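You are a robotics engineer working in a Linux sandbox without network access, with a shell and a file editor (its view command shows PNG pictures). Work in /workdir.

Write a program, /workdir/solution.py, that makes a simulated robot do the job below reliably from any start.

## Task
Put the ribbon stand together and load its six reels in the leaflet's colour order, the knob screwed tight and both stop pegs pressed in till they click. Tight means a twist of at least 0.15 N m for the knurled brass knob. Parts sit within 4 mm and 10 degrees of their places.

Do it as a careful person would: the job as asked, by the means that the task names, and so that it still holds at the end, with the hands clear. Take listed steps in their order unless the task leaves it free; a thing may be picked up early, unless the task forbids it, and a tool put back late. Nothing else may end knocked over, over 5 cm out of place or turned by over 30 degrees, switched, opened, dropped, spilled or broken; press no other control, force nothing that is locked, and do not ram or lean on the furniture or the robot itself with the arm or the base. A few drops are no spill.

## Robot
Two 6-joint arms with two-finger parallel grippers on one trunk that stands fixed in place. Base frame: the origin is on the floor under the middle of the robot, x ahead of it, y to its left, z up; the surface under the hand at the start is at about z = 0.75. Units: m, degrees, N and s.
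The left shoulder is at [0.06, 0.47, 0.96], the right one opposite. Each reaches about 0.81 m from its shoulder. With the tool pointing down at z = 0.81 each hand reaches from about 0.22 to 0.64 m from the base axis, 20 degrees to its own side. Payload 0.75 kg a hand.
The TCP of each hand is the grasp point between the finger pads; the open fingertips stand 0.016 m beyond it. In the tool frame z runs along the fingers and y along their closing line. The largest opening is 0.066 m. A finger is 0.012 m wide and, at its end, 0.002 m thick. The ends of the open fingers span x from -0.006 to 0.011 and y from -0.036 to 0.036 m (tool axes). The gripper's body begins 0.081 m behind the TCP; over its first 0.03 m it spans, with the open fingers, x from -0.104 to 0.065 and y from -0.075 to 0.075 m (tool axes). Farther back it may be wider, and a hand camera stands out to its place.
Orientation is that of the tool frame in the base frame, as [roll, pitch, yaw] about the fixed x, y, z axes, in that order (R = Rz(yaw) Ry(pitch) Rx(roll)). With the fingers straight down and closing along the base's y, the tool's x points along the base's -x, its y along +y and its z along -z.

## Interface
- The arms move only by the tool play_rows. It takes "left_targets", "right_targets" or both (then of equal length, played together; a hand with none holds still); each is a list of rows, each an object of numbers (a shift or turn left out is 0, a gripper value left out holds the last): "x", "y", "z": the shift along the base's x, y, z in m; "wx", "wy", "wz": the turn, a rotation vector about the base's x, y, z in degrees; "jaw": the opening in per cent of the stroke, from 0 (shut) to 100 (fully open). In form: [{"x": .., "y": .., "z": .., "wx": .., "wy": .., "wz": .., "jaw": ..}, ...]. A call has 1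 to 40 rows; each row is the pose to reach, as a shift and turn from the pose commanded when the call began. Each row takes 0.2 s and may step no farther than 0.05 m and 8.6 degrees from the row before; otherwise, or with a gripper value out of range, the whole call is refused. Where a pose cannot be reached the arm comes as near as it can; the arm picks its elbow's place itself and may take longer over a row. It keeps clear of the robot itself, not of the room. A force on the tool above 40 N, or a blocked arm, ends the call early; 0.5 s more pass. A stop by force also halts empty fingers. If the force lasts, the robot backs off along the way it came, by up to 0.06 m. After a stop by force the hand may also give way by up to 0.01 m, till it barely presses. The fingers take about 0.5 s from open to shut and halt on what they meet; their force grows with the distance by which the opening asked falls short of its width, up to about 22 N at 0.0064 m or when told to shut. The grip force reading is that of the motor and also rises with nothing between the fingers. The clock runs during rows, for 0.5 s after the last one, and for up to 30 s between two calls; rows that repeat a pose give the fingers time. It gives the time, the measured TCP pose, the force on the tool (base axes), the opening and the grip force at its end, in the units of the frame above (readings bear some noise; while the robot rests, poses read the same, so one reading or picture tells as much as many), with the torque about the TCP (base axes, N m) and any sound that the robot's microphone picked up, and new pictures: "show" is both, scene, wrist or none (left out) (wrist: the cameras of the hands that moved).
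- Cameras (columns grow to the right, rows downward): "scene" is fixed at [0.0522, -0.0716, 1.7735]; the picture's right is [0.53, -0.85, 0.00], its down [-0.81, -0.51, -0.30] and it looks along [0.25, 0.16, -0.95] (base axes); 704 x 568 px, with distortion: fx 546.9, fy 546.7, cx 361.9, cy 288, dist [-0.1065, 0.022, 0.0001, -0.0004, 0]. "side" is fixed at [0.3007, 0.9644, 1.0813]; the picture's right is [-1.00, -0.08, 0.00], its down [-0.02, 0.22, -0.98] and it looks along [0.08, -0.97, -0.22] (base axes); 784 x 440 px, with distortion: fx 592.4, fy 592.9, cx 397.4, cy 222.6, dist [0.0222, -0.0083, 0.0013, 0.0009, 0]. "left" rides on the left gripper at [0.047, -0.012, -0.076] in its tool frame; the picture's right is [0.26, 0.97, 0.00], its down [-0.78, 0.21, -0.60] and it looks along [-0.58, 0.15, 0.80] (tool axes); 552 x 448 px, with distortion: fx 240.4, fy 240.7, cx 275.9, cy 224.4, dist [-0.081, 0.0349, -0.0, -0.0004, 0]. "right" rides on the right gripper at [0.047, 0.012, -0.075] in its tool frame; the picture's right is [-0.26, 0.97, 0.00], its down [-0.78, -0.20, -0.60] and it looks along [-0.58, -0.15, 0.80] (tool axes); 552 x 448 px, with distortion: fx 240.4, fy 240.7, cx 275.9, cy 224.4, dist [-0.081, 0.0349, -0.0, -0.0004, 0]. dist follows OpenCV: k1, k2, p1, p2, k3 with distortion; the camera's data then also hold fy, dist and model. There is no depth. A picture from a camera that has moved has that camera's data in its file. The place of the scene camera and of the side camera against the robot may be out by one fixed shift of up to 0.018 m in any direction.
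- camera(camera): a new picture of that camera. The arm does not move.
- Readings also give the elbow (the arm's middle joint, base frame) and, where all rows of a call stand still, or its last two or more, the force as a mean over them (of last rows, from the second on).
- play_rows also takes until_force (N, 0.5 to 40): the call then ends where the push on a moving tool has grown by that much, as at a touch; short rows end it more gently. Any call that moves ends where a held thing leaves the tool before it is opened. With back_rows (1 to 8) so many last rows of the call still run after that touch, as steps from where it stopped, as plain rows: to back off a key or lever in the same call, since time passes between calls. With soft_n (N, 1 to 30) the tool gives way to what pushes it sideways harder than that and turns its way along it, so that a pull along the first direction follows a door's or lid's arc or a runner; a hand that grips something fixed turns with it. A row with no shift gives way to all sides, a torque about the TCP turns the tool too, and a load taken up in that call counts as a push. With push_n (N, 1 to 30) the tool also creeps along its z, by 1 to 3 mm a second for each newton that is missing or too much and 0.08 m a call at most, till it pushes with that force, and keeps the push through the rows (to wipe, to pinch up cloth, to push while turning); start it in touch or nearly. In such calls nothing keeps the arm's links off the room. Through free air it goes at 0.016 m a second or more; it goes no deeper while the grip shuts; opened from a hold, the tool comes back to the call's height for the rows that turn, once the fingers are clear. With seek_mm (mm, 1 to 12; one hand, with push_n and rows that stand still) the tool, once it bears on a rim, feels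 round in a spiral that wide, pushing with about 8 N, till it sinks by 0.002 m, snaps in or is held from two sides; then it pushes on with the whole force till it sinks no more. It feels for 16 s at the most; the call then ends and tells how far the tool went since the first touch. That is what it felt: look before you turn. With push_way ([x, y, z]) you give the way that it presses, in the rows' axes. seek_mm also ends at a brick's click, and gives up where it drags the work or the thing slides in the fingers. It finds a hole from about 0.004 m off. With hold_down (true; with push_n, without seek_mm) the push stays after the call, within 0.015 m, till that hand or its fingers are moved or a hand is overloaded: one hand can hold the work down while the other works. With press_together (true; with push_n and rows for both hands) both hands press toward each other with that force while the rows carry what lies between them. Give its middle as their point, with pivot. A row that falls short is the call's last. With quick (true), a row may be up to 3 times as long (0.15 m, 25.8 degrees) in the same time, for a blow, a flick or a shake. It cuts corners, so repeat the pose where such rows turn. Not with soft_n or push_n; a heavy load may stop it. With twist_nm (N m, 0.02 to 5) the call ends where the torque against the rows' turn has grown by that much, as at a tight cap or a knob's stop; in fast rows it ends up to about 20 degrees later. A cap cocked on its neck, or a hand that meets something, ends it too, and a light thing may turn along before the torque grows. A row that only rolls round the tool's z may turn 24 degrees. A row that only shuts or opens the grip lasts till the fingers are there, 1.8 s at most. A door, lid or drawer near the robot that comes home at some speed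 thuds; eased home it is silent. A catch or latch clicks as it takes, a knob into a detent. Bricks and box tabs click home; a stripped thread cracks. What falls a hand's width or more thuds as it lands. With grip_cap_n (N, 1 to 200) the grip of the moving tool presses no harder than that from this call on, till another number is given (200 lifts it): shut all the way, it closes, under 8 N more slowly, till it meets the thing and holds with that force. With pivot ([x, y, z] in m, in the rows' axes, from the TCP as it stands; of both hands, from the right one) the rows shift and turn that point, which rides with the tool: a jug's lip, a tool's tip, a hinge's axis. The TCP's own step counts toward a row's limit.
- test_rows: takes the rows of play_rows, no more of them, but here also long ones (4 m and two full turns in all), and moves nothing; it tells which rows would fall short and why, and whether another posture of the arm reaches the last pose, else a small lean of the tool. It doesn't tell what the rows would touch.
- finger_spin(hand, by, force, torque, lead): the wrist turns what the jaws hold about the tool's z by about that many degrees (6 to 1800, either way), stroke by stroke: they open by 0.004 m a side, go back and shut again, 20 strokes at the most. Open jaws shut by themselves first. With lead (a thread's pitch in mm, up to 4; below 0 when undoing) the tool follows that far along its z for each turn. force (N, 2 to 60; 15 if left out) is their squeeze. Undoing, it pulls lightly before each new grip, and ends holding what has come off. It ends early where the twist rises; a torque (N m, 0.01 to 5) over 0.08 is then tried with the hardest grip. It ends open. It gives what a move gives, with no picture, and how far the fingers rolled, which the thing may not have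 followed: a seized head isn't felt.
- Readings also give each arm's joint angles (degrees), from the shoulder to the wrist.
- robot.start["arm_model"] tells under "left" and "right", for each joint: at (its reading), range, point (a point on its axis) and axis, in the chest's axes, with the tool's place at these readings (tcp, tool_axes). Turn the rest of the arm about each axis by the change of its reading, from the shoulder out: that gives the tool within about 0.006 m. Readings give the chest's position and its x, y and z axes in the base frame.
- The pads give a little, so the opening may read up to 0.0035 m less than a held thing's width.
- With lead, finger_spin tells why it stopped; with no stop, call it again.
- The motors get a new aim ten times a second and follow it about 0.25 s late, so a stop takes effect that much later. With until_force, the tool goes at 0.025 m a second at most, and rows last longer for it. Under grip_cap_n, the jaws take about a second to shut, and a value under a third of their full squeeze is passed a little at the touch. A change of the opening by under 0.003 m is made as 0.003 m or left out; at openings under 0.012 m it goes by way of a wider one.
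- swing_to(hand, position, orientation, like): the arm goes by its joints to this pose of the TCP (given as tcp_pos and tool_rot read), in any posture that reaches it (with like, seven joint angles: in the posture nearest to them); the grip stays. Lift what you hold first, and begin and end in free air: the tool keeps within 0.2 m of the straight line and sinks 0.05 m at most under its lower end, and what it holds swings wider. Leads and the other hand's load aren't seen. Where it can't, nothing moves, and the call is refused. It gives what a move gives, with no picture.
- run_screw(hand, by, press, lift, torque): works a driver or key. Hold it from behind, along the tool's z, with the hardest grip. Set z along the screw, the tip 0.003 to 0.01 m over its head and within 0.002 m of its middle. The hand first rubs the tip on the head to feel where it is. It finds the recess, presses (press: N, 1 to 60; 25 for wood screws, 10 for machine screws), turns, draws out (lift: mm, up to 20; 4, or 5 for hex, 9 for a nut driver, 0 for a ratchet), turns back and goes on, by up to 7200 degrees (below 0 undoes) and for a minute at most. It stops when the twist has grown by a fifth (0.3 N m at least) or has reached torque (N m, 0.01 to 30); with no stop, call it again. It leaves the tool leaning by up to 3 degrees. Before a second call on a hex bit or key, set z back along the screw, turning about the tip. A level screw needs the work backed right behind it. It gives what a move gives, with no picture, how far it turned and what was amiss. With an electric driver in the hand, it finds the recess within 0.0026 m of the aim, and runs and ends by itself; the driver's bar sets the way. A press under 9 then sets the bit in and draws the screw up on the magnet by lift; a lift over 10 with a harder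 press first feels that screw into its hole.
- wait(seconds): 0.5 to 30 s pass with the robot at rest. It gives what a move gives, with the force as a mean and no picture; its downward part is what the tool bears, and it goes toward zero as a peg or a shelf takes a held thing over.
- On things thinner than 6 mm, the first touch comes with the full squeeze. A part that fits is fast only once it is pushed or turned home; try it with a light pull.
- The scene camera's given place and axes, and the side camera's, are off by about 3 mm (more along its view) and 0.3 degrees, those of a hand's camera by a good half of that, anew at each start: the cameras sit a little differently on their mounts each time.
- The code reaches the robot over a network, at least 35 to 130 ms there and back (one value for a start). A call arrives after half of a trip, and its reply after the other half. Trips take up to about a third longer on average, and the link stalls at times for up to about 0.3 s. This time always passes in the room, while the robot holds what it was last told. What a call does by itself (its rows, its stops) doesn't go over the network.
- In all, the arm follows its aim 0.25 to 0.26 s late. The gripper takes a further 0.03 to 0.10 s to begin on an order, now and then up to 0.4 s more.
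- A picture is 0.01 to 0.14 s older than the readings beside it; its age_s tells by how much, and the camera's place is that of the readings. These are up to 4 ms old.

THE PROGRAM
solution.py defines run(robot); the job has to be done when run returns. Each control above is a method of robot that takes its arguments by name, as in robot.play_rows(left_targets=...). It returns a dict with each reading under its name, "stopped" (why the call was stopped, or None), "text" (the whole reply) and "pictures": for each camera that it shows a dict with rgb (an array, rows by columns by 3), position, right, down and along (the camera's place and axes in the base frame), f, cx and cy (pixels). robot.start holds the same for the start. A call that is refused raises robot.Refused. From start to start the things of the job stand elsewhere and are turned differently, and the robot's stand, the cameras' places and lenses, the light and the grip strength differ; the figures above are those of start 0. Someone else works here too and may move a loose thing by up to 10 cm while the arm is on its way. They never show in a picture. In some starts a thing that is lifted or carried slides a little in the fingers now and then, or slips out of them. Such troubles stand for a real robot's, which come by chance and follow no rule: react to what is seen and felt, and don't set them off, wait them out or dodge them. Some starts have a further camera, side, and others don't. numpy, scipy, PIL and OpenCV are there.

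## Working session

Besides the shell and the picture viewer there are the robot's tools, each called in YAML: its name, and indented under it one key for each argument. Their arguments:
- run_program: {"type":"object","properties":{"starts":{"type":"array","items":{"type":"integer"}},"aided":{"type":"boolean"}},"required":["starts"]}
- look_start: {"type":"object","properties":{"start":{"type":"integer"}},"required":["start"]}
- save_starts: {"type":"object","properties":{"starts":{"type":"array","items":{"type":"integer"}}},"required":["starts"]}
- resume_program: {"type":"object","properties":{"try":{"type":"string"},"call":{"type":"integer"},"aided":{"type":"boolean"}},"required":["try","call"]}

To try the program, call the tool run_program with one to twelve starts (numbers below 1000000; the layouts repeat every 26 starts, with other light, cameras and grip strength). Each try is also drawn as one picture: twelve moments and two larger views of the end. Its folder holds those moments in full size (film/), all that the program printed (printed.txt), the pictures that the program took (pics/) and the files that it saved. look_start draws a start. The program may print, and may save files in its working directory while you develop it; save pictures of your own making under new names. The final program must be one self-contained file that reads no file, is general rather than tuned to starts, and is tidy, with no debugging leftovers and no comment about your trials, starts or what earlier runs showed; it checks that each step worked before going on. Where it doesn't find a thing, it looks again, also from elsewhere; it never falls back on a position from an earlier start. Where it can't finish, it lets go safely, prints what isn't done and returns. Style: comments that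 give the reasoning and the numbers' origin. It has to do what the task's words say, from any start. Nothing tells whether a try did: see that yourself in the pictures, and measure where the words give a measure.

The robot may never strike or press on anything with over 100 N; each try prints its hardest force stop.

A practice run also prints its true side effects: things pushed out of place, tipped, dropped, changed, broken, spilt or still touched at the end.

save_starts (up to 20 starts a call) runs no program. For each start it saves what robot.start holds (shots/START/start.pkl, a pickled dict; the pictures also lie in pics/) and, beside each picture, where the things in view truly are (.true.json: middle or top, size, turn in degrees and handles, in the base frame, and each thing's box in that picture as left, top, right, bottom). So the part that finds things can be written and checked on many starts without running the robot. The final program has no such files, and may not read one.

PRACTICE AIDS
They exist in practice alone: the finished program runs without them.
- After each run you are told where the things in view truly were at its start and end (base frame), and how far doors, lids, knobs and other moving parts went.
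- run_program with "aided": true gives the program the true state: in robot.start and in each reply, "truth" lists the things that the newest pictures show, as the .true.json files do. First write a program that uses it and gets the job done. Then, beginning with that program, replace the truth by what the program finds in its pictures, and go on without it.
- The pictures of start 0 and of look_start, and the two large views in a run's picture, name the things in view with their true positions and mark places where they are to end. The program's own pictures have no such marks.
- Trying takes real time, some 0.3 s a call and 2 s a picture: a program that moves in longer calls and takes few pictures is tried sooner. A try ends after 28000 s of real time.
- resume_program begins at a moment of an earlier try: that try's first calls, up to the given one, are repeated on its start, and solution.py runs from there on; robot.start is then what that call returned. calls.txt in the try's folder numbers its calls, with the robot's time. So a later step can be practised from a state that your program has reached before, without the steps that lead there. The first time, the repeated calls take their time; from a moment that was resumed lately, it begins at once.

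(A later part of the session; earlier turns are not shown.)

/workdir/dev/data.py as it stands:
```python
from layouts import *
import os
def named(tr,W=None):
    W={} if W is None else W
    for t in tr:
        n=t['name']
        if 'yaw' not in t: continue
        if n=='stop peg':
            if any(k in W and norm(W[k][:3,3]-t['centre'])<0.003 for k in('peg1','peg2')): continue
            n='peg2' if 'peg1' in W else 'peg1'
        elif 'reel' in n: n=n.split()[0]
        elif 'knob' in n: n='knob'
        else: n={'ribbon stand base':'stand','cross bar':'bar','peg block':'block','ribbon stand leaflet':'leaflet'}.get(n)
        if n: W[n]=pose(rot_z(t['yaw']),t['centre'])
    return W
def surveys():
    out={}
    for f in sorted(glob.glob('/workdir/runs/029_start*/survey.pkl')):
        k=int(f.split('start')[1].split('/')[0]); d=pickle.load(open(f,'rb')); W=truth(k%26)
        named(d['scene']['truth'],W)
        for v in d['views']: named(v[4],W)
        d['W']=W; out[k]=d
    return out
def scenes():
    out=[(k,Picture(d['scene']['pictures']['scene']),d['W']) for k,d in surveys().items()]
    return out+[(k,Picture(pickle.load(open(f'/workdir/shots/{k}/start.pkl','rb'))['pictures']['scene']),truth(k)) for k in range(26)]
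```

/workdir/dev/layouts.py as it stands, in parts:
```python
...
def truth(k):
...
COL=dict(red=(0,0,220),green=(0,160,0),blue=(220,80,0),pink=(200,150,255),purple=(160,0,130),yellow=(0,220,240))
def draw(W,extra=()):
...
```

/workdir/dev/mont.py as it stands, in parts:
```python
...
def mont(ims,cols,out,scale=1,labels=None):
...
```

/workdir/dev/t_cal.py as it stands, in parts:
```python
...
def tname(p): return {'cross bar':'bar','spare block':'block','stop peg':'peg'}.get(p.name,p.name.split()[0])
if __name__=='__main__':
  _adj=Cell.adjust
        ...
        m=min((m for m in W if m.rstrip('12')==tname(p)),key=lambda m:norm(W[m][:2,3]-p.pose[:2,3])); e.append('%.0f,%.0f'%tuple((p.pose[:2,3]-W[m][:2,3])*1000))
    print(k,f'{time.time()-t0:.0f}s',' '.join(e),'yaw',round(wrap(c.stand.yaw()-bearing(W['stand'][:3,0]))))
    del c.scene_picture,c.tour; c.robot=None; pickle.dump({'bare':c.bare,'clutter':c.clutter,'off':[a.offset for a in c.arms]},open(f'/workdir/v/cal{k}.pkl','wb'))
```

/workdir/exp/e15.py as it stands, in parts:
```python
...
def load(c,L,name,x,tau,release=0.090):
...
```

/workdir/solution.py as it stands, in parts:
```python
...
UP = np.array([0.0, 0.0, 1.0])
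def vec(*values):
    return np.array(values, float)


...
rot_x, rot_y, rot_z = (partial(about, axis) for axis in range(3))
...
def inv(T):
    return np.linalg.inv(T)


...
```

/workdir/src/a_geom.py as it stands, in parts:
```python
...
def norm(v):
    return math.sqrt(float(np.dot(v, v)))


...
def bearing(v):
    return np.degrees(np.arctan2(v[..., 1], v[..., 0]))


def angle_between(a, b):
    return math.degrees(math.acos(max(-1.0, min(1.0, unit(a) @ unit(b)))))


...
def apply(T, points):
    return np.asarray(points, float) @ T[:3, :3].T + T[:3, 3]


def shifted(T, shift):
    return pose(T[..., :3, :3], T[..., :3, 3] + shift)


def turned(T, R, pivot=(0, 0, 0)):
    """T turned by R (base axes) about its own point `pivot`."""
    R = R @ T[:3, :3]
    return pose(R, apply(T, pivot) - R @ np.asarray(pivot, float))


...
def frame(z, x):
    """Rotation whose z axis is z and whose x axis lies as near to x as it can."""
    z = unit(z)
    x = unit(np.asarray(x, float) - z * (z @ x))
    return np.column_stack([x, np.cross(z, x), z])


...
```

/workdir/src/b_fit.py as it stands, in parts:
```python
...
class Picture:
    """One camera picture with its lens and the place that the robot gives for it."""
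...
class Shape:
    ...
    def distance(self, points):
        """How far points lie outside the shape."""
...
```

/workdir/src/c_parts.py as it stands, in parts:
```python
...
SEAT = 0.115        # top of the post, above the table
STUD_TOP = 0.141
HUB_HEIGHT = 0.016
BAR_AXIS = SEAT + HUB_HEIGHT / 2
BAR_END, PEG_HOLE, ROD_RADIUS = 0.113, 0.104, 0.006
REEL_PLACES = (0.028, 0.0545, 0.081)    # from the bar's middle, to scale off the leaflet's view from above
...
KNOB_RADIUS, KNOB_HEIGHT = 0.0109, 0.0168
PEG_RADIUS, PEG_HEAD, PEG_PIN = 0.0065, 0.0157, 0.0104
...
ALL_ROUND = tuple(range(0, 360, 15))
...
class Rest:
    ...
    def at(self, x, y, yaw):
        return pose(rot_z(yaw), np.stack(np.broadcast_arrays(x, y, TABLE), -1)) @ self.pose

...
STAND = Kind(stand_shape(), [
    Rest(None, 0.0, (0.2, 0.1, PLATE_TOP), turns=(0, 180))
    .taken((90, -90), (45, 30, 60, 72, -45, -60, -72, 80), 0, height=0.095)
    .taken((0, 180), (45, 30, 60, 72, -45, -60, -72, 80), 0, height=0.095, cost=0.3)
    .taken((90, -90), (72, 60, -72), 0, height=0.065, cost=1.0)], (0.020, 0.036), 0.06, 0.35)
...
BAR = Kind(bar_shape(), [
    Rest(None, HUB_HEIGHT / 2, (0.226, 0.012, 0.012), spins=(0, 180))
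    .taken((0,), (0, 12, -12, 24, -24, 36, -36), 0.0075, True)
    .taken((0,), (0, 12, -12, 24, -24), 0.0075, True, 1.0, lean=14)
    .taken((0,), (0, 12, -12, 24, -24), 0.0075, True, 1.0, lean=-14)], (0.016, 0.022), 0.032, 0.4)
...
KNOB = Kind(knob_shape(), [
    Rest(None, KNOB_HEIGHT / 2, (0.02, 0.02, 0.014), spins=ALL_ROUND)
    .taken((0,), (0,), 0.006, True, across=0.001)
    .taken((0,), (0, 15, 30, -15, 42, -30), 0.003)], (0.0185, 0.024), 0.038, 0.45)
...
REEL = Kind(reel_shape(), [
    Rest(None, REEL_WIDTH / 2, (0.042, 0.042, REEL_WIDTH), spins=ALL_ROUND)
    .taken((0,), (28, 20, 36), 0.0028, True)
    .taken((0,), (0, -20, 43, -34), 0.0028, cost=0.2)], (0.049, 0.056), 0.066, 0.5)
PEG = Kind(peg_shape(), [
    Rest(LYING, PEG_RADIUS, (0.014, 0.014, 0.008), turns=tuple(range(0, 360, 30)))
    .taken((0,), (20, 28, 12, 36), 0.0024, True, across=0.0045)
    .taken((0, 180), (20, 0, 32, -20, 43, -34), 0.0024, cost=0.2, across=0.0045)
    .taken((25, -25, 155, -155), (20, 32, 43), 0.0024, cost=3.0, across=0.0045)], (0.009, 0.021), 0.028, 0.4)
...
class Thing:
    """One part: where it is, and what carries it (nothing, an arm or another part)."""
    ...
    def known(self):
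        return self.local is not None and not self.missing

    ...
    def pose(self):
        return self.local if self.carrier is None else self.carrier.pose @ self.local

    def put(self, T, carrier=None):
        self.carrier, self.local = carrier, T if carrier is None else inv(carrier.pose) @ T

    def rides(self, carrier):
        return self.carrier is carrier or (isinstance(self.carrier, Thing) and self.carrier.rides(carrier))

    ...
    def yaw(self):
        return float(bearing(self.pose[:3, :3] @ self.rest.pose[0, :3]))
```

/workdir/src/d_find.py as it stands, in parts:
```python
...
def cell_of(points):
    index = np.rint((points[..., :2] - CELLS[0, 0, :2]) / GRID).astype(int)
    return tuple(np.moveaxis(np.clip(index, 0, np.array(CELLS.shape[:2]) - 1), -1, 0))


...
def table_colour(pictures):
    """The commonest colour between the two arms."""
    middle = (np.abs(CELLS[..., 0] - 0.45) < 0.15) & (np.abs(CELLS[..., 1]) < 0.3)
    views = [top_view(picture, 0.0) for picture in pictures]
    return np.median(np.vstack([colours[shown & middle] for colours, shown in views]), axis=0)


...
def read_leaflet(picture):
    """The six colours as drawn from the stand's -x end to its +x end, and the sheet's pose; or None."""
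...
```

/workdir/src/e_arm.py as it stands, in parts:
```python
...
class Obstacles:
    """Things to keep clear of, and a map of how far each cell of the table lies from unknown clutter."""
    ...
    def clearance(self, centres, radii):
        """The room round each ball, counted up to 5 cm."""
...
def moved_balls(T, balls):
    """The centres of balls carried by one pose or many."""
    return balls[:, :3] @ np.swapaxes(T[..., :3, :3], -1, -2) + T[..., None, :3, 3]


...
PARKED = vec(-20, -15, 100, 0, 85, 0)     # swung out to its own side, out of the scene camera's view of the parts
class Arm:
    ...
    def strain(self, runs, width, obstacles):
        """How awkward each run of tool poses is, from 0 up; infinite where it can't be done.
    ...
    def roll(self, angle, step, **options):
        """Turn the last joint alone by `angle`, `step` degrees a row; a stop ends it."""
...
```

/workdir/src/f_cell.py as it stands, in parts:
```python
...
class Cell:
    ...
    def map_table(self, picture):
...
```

```bash
cd /workdir && cat > src/g_plan.py <<'E'
# ---------------------------------------------------------------------------
# Planning: which hand takes a part how, where it is handed over, and where the stand must stand.
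# ---------------------------------------------------------------------------
STANDOFF = 0.07         # a hand looks at a part from this far back along its fingers
LIFT = 0.05             # and lifts it this far, over the other parts
PEEK = 0.022            # a held part hides the stud, so the hand looks past it from either side
RELAY_COST = 2.5        # putting a part down and taking it again, on the scale of Arm.strain

# A way holds a part's poses (stand axes) as it goes on, once for each turn that the part is free to make.
Way = namedtuple("Way", "kind poses costs")
Grasp = namedtuple("Grasp", "cost arm site hold")


def stud_way(kind, turns, height):
    """Down over the stud, for a part of that height."""
    top = STUD_TOP + height / 2
    run = pose(None, [(0, 0, top + 0.03), (0, PEEK, top + 0.012), (0, -PEEK, top + 0.012), (0, 0, SEAT + 0.024)])
    return Way(kind, pose(rot_z(vec(*turns)))[:, None] @ run, np.zeros(len(turns)))


def end_way(kind, turn, points):
    """At an end of the bar, turned as `turn` says or up to 30 degrees off that about the part's axis."""
    spins = vec(0, 15, -15, 30, -30)
    return Way(kind, pose((turn @ rot_z(spins))[:, None], points), np.abs(spins) / 15)


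def reel_way(end, place):
    return end_way(REEL, frame((end, 0, 0), -UP), [(end * x, 0, BAR_AXIS) for x in (0.16, place + 0.015)])


def peg_way(end):
    seated = BAR_AXIS + ROD_RADIUS + PEG_HEAD / 2
    return end_way(PEG, frame(UP, (end, 0, 0)), [(end * (PEG_HOLE + 0.02), 0, seated + 0.03), (end * PEG_HOLE, 0, seated)])


BAR_WAY = stud_way(BAR, (0, 180), HUB_HEIGHT)
KNOB_WAY = stud_way(KNOB, range(0, 360, 45), KNOB_HEIGHT)
END_WAYS = [way for end in (-1, 1) for way in (reel_way(end, REEL_PLACES[0]), peg_way(end))]


class Planner:
    def __init__(self, cell):
        self.cell = cell

    def way_costs(self, arm, way, part, stands, obstacles):
        """The cost of each turn of a way, for a part that lies so in the hand, at one stand pose or many."""
        return arm.strain(stands[..., None, None, :, :] @ way.poses @ inv(part), way.kind.opening, obstacles) + way.costs

    def best_turn(self, arm, way, part):
        """The cost and the end pose of the best turn of a way, with the stand where it is."""
        costs = self.way_costs(arm, way, part, self.cell.stand.pose, self.cell.obstacles(*self.assembly()))
        return costs.min(), way.poses[costs.argmin(), -1]

    def assembly(self):
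        stand = self.cell.stand
        return [part for part in self.cell.parts if part is stand or part.rides(stand)]

    def grasp_costs(self, arm, thing, sites, part, obstacles):
        """The cost of taking a part up from each site, or of putting it down there."""
        tools = sites @ inv(part)
        run = [tools @ pose(None, (0, 0, -back)) for back in (0.0, STANDOFF / 2, STANDOFF)] + [shifted(tools, LIFT * UP)]
        return arm.strain(np.stack(run, -3), thing.kind.opening, obstacles)

    def grasps(self, thing):
        """For each arm and hold, the best way to take a part from where it lies."""
        sites = np.array([turned(thing.pose, rot_z(spin)) for spin in thing.rest.spins])
        obstacles, found = self.cell.obstacles(thing), []
        for arm, hold in product(self.cell.arms, thing.rest.holds):
            costs = self.grasp_costs(arm, thing, sites, hold.part, obstacles) + hold.cost
            if np.isfinite(costs.min()):
                found.append(Grasp(costs.min(), arm, sites[costs.argmin()], hold))
        return sorted(found, key=lambda grasp: grasp.cost)

    def best_few(self, grasps, count=4):
        return [grasp for arm in self.cell.arms for grasp in [g for g in grasps if g.arm is arm][:count]]

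    def onward(self, rest, way):
        """The holds from a rest that lead onto the stand, as grasps with no site."""
        grasps = [Grasp(self.best_turn(arm, way, hold.part)[0] + hold.cost, arm, None, hold)
                  for arm, hold in product(self.cell.arms, rest.holds) if hold.final]
        return sorted((grasp for grasp in grasps if np.isfinite(grasp.cost)), key=lambda grasp: grasp.cost)

    def site_costs(self, thing, sites, things):
        """What it costs to lay a part at each site: it needs bare table, and room among the things."""
        balls = thing.shape.balls
        centres = moved_balls(sites, balls)
        bare = (self.cell.bare[cell_of(centres)] - balls[:, 3]).min(-1)
        room = Obstacles(things, None).clearance(centres, balls[:, 3]).min(-1)
        # A peg may roll, so the edge of the table is kept at a distance.
        return np.where((bare > 0.012) & (room > 0.012), 2 * np.maximum(1 - bare / 0.05, 0) + (1 - room / 0.05), np.inf)

    def lay_down(self, thing, grasps, onward=None, avoid=()):
        """The best of the grasps and a site to lay the part at, from which one of `onward` takes it up again."""
        rest = thing.rest
        x, y = np.mgrid[0.24:0.66:0.025, -0.45:0.6:0.025].reshape(2, -1, 1)
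        sites = rest.at(x, y, vec(*ALL_ROUND))
        costs = self.site_costs(thing, sites, self.cell.known(thing) + list(avoid))
        free = np.isfinite(costs).any(1)
        sites, costs = sites[free], costs[free] + np.linalg.norm(sites[free][..., :3, 3] - thing.pose[:3, 3], axis=-1)
        obstacles = Obstacles([other for other in self.cell.known(thing) if not other.rides(thing)] + list(avoid),
                              self.cell.clutter)
        if onward is not None:
            taking = np.min([np.full(costs.shape, np.inf)] + [
                self.grasp_costs(grasp.arm, thing, sites, grasp.hold.part, obstacles) + grasp.cost
                for grasp in self.best_few(onward, 3)], axis=0)
            costs = costs + np.min([np.roll(taking, -spin // 15, 1) for spin in rest.spins], axis=0)
        sites, costs = sites[np.isfinite(costs)], costs[np.isfinite(costs)]
        best = (np.inf, None, None)
        for grasp in self.best_few(grasps) if len(sites) else ():
            total = costs + grasp.cost + self.grasp_costs(grasp.arm, thing, sites, grasp.hold.part, obstacles)
            best = min(best, (total.min(), grasp, sites[total.argmin()]), key=lambda entry: entry[0])
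        return best

    def fetch(self, thing, way):
        """The grasp to begin with, and the site to lay the part at if that grasp doesn't lead onto the stand."""
        grasps, onward = self.grasps(thing), self.onward(thing.rest, way)
        best = min([(grasp.cost + next_.cost - grasp.hold.cost, grasp, None) for grasp, next_ in product(grasps, onward)
                    if grasp.arm is next_.arm and grasp.hold is next_.hold] + [(np.inf, None, None)],
                   key=lambda entry: entry[0])
        if best[0] > RELAY_COST + 1.0:
            cost, grasp, site = self.lay_down(thing, grasps, onward)
            best = min(best, (cost + RELAY_COST, grasp, site), key=lambda entry: entry[0])
        return best

    def work_costs(self, stands, ways):
        """How awkward the ways are, each with its best arm, for each of these poses of the stand."""
        obstacles = Obstacles([self.cell.leaflet, self.cell.platform], self.cell.clutter)
        costs = np.zeros(len(stands))
        for way in ways:
            able = np.isfinite(costs)
            part = way.kind.rests[0].holds[0].part
            costs[able] += np.min([self.way_costs(arm, way, part, stands[able], obstacles).min(-1)
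                                   for arm in self.cell.arms], axis=0)
        return costs

    def stand_site(self, ways):
        """The cost, the grasp and the site for moving the stand to where the ways are easy."""
        cell, stand = self.cell, self.cell.stand
        x, y, turn = np.mgrid[0.28:0.6:0.015, -0.3:0.4:0.015, -90:91:15].reshape(3, -1)
        sites = stand.rest.at(x, y, stand.yaw() + turn)
        loose = [part for part in cell.known(stand) if part.kind.opening and part.carrier is None]
        fixed = [thing for thing in cell.known(*loose, *self.assembly()) if thing.carrier is None]
        costs = self.site_costs(stand, sites, fixed) + np.abs(turn) / 90
        costs += 4 * np.linalg.norm(sites[:, :3, 3] - stand.pose[:3, 3], axis=1)
        sites, costs = sites[np.isfinite(costs)], costs[np.isfinite(costs)]
        for part in loose:
            # A part in the way must be laid aside; one close by is harder to take.
            gaps = self.gaps(sites, part)
            costs += np.where(gaps < 0.012, RELAY_COST, 1.5 * np.maximum(1 - gaps / 0.05, 0))
        costs += self.work_costs(sites, ways)
        shortlist = np.argsort(costs)[:min(400, np.isfinite(costs).sum())]
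        sites, costs = sites[shortlist], costs[shortlist]
        best = (np.inf, None, None)
        for grasp in self.best_few(self.grasps(stand), 8) if len(sites) else ():
            total = costs + grasp.cost + self.grasp_costs(grasp.arm, stand, sites, grasp.hold.part,
                                                          Obstacles(fixed, cell.clutter))
            best = min(best, (total.min(), grasp, sites[total.argmin()]), key=lambda entry: entry[0])
        return best

    def gaps(self, stands, part):
        """How far a part lies from the stand at each of these poses."""
        balls = part.shape.balls
        centres = moved_balls(inv(stands) @ part.pose, balls)
        return (self.cell.stand.shape.distance(centres) - balls[:, 3]).min(-1)


E
cat > dev/dry.py <<'E'
from data import *
np.set_printoptions(precision=2)
class Fake:
    class Refused(Exception): pass
def setup(k,seed=0):
    d=pickle.load(open(f'/workdir/shots/{k}/start.pkl','rb')); r=Fake(); r.start=d; c=Cell(r); W=truth(k)
    S={kk%26:v for kk,v in SUR.items()}
    if k in S: W=S[k]['W']
    P=Picture((S[k]['scene'] if k in S else d)['pictures']['scene']); P.table=table_colour([P])
    for n,t in dict(stand=c.stand,bar=c.bar,knob=c.knob,block=c.block,peg1=c.pegs[0],peg2=c.pegs[1],**c.reels).items():
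        if n in W: t.put(t.rest.at(*W[n][:2,3],bearing(W[n][:3,0])+(180 if 'peg' in n else 0)))
    if 'leaflet' in W: c.leaflet.local=W['leaflet']@pose(rot_x(59.5),(0,-.097,-.1267))
    else: c.leaflet.local=(read_leaflet(P) or (0,pose(rot_z(-90)@rot_x(59.5),(.72,.05,.756))))[1]
    if k in S: c.map_table(P)
    else:
        x,y=CELLS[...,0],CELLS[...,1]; front=min(t.pose[0,3] for t in c.parts if t.known)-.04; right=min(t.pose[1,3] for t in c.parts if t.known)-.04
        left=max(t.pose[1,3] for t in c.parts if t.known)+.08
        c.bare=GRID*ndimage.distance_transform_edt((x>front)&(y>right)&(y<left)); c.clutter=GRID*ndimage.distance_transform_edt((y>right)&(y<left))
    g=np.random.default_rng(k+100*seed)
    for a in c.arms: a.offset=g.normal(0,1,6)*(1,.5,.6,2.5,1.6,2.5); a.q=PARKED.copy()
    return c
SUR=surveys()
def desc(g): 
    T=g.site@inv(g.hold.part); return f"{g.arm.hand[0]}t{angle_between(T[:3,2],-UP):.0f}"
def dry(k,seed=0):
    t0=time.time(); c=setup(k,seed); p=Planner(c); out=[]; ways=[BAR_WAY,KNOB_WAY]+END_WAYS; S0=c.stand.pose
    def view(): return draw({**{n:t.pose for n,t in c.reels.items() if t.known},**{n:t.pose for n,t in dict(stand=c.stand,bar=c.bar,knob=c.knob,block=c.block,peg1=c.pegs[0],peg2=c.pegs[1]).items() if t.known},'leaflet':pose(rot_z(bearing(c.leaflet.pose[:3,0])),apply(c.leaflet.pose,(0,.19,0)))},[S0])
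    now=p.work_costs(c.stand.pose[None],ways)[0]; out.append(f'now {now:.1f}')
    if now>4:
        cost,g,site=p.stand_site(ways)
        if g is None: out.append('NO STAND SITE'); print(k,*out); return view()
        out.append(f'S {cost:.1f} {desc(g)}/{g.cost:.1f} w{p.work_costs(site[None],ways)[0]:.1f}')
        for t in c.parts:
            if t.known and t.kind.opening and t is not c.stand and p.gaps(site,t)<0.012:
                cc,g,s=p.lay_down(t,p.grasps(t),avoid=[Thing('x',STAND,place=site)]); out.append(f'aside {t.name[:4]} {cc:.1f}')
                if g: t.put(s)
        c.stand.put(site)
    im=view()
    steps=[(c.bar,BAR_WAY),(c.knob,KNOB_WAY)]+[(c.reels[n],reel_way(e,x)) for x,pr in zip(REEL_PLACES,(('green','yellow'),('blue','pink'),('purple','red'))) for e,n in zip((-1,1),pr)]+[(c.pegs[0],peg_way(-1)),(c.pegs[1],peg_way(1))]
    for t,way in steps:
        if not t.known: continue
        s=t.name[:2] if t.kind is not PEG else 'peg'
        for n in range(3):
            cost,g,site=p.fetch(t,way)
            if g is None: s+=f':FAIL({len(p.grasps(t))},{len(p.onward(t.rest,way))})'; break
            s+=f':{desc(g)}={cost:.1f}'
            if site is None: break
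            t.put(site); cv2.drawMarker(im,(int(290-site[1,3]*500),int(330-(site[0,3]-0.15)*500)),COL.get(t.colour,(0,0,0)),cv2.MARKER_TILTED_CROSS,8,2)
        T=way.poses[0,-1]
        if t is c.bar: T=pose(None,(0,0,BAR_AXIS))
        t.put(c.stand.pose@T,c.stand); out.append(s)
    print(k,*out,f'{time.time()-t0:.0f}s',flush=True); return im
if __name__=='__main__':
    ks=list(eval(sys.argv[1])); ims=[dry(k,int(sys.argv[3]) if len(sys.argv)>3 else 0) for k in ks]; mont(ims,5,f'/workdir/v/{sys.argv[2]}.png',0.75,ks)
E
cd dev; (OMP_NUM_THREADS=1 timeout 560 python3 dry.py "range(0,5)" a > /tmp/c1.txt 2>&1 & OMP_NUM_THREADS=1 timeout 560 python3 dry.py "range(5,10)" b > /tmp/c2.txt 2>&1; wait); cat /tmp/c1.txt /tmp/c2.txt
```

```text
0 now inf S 3.0 lt30/0.2 w1.7 cr:lt12=0.3 kn:rt0=3.0:lt0=0.0 gr:rt28=0.9 ye:lt28=0.3 bl:lt28=4.3:rt20=0.7 pi:lt28=0.9 pu:lt28=3.9:rt20=0.6 re:rt28=3.5:lt28=0.3 peg:lt20=4.4:rt20=0.4 peg:rt0=3.2:lt20=0.1 8s
1 now inf S 10.7 rt60/1.4 w0.9 aside blue 0.4 aside cros 0.6 cr:lt36=1.3 kn:rt15=3.4:lt0=0.3 gr:lt36=2.1 ye:lt28=4.3:rt28=0.4 bl:lt28=0.3 pi:rt28=0.4 pu:lt28=0.3 re:rt28=0.9 peg:rt20=3.4:lt20=0.4 peg:lt20=3.7:rt20=0.3 8s
2 now inf S 7.0 lt45/0.8 w1.0 aside cros 0.8 cr:lt0=0.1 kn:lt0=0.2 gr:rt0=3.9:lt28=0.4 ye:lt28=4.3:rt28=0.5 bl:lt28=0.4 pi:rt28=0.5 pu:lt28=0.3 re:rt28=0.4 peg:lt20=4.6:lt20=0.3 peg:rt28=0.6 8s
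3 now 1.0 cr:lt28=1.9 kn:rt0=3.2:lt0=0.1 gr:rt28=0.8 ye:lt28=0.4 bl:lt28=4.3:rt28=0.4 pi:lt36=2.3 pu:lt28=4.3:rt28=0.3 re:rt0=4.0:lt28=1.0 peg:lt0=3.9:rt20=0.3 peg:lt12=2.9 4s
4 now inf S 2.0 lt45/0.2 w0.8 cr:lt0=0.2 kn:lt0=1.0 gr:rt0=3.7:lt20=0.4 ye:lt20=3.7:rt28=0.3 bl:lt28=0.3 pi:rt28=0.4 pu:rt28=3.9:lt20=0.4 re:rt28=0.4 peg:lt32=7.6:lt20=0.3 peg:rt20=0.7 7s
5 now 0.9 cr:lt18=1.3 kn:lt0=0.1 gr:lt36=2.5 ye:lt0=3.9:rt28=0.5 bl:lt28=0.4 pi:rt28=0.3 pu:lt28=0.6 re:rt28=0.3 peg:lt20=0.4 peg:rt12=0.6 1s
6 now inf S 7.4 lt45/0.7 w0.9 aside cros 0.3 cr:lt0=0.0 kn:lt42=4.5:lt0=0.0 gr:rt28=0.4 ye:lt28=0.3 bl:lt28=4.4:rt28=0.4 pi:lt28=2.0 pu:lt28=4.4:rt28=0.4 re:rt20=4.1:lt28=1.1 peg:lt28=4.1:rt20=0.4 peg:rt20=3.9:lt20=0.8 7s
7 now inf S 3.6 rt45/0.1 w1.4 cr:lt12=0.2 kn:rt0=3.1:lt0=0.4 gr:rt28=4.0:lt28=0.5 ye:lt20=3.8:rt28=0.3 bl:lt28=0.5 pi:rt28=0.3 pu:lt28=0.5 re:rt28=0.3 peg:rt0=3.8:lt20=0.4 peg:rt12=1.1 7s
8 now 1.3 cr:lt18=1.6 kn:lt0=0.1 gr:rt28=3.7:lt28=0.3 ye:lt0=3.8:rt28=0.8 bl:lt28=0.4 pi:rt28=0.3 pu:lt28=0.4 re:rt28=0.3 peg:rt0=3.3:lt20=0.2 peg:rt20=1.3 3s
9 now inf S 4.1 lt45/0.2 w1.1 cr:lt24=0.6 kn:rt30=3.7:lt0=0.0 gr:rt20=4.3:lt20=0.4 ye:lt0=3.9:rt28=0.3 bl:lt28=0.4 pi:rt28=0.3 pu:lt28=0.3 re:rt28=0.3 peg:lt20=1.9 peg:rt12=2.4 3s
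```

```bash
cd /workdir; wc -l src/*.py
```

```text
  157 src/a_geom.py
  345 src/b_fit.py
  229 src/c_parts.py
  184 src/d_find.py
  362 src/e_arm.py
  274 src/f_cell.py
  166 src/g_plan.py
 1717 total
```

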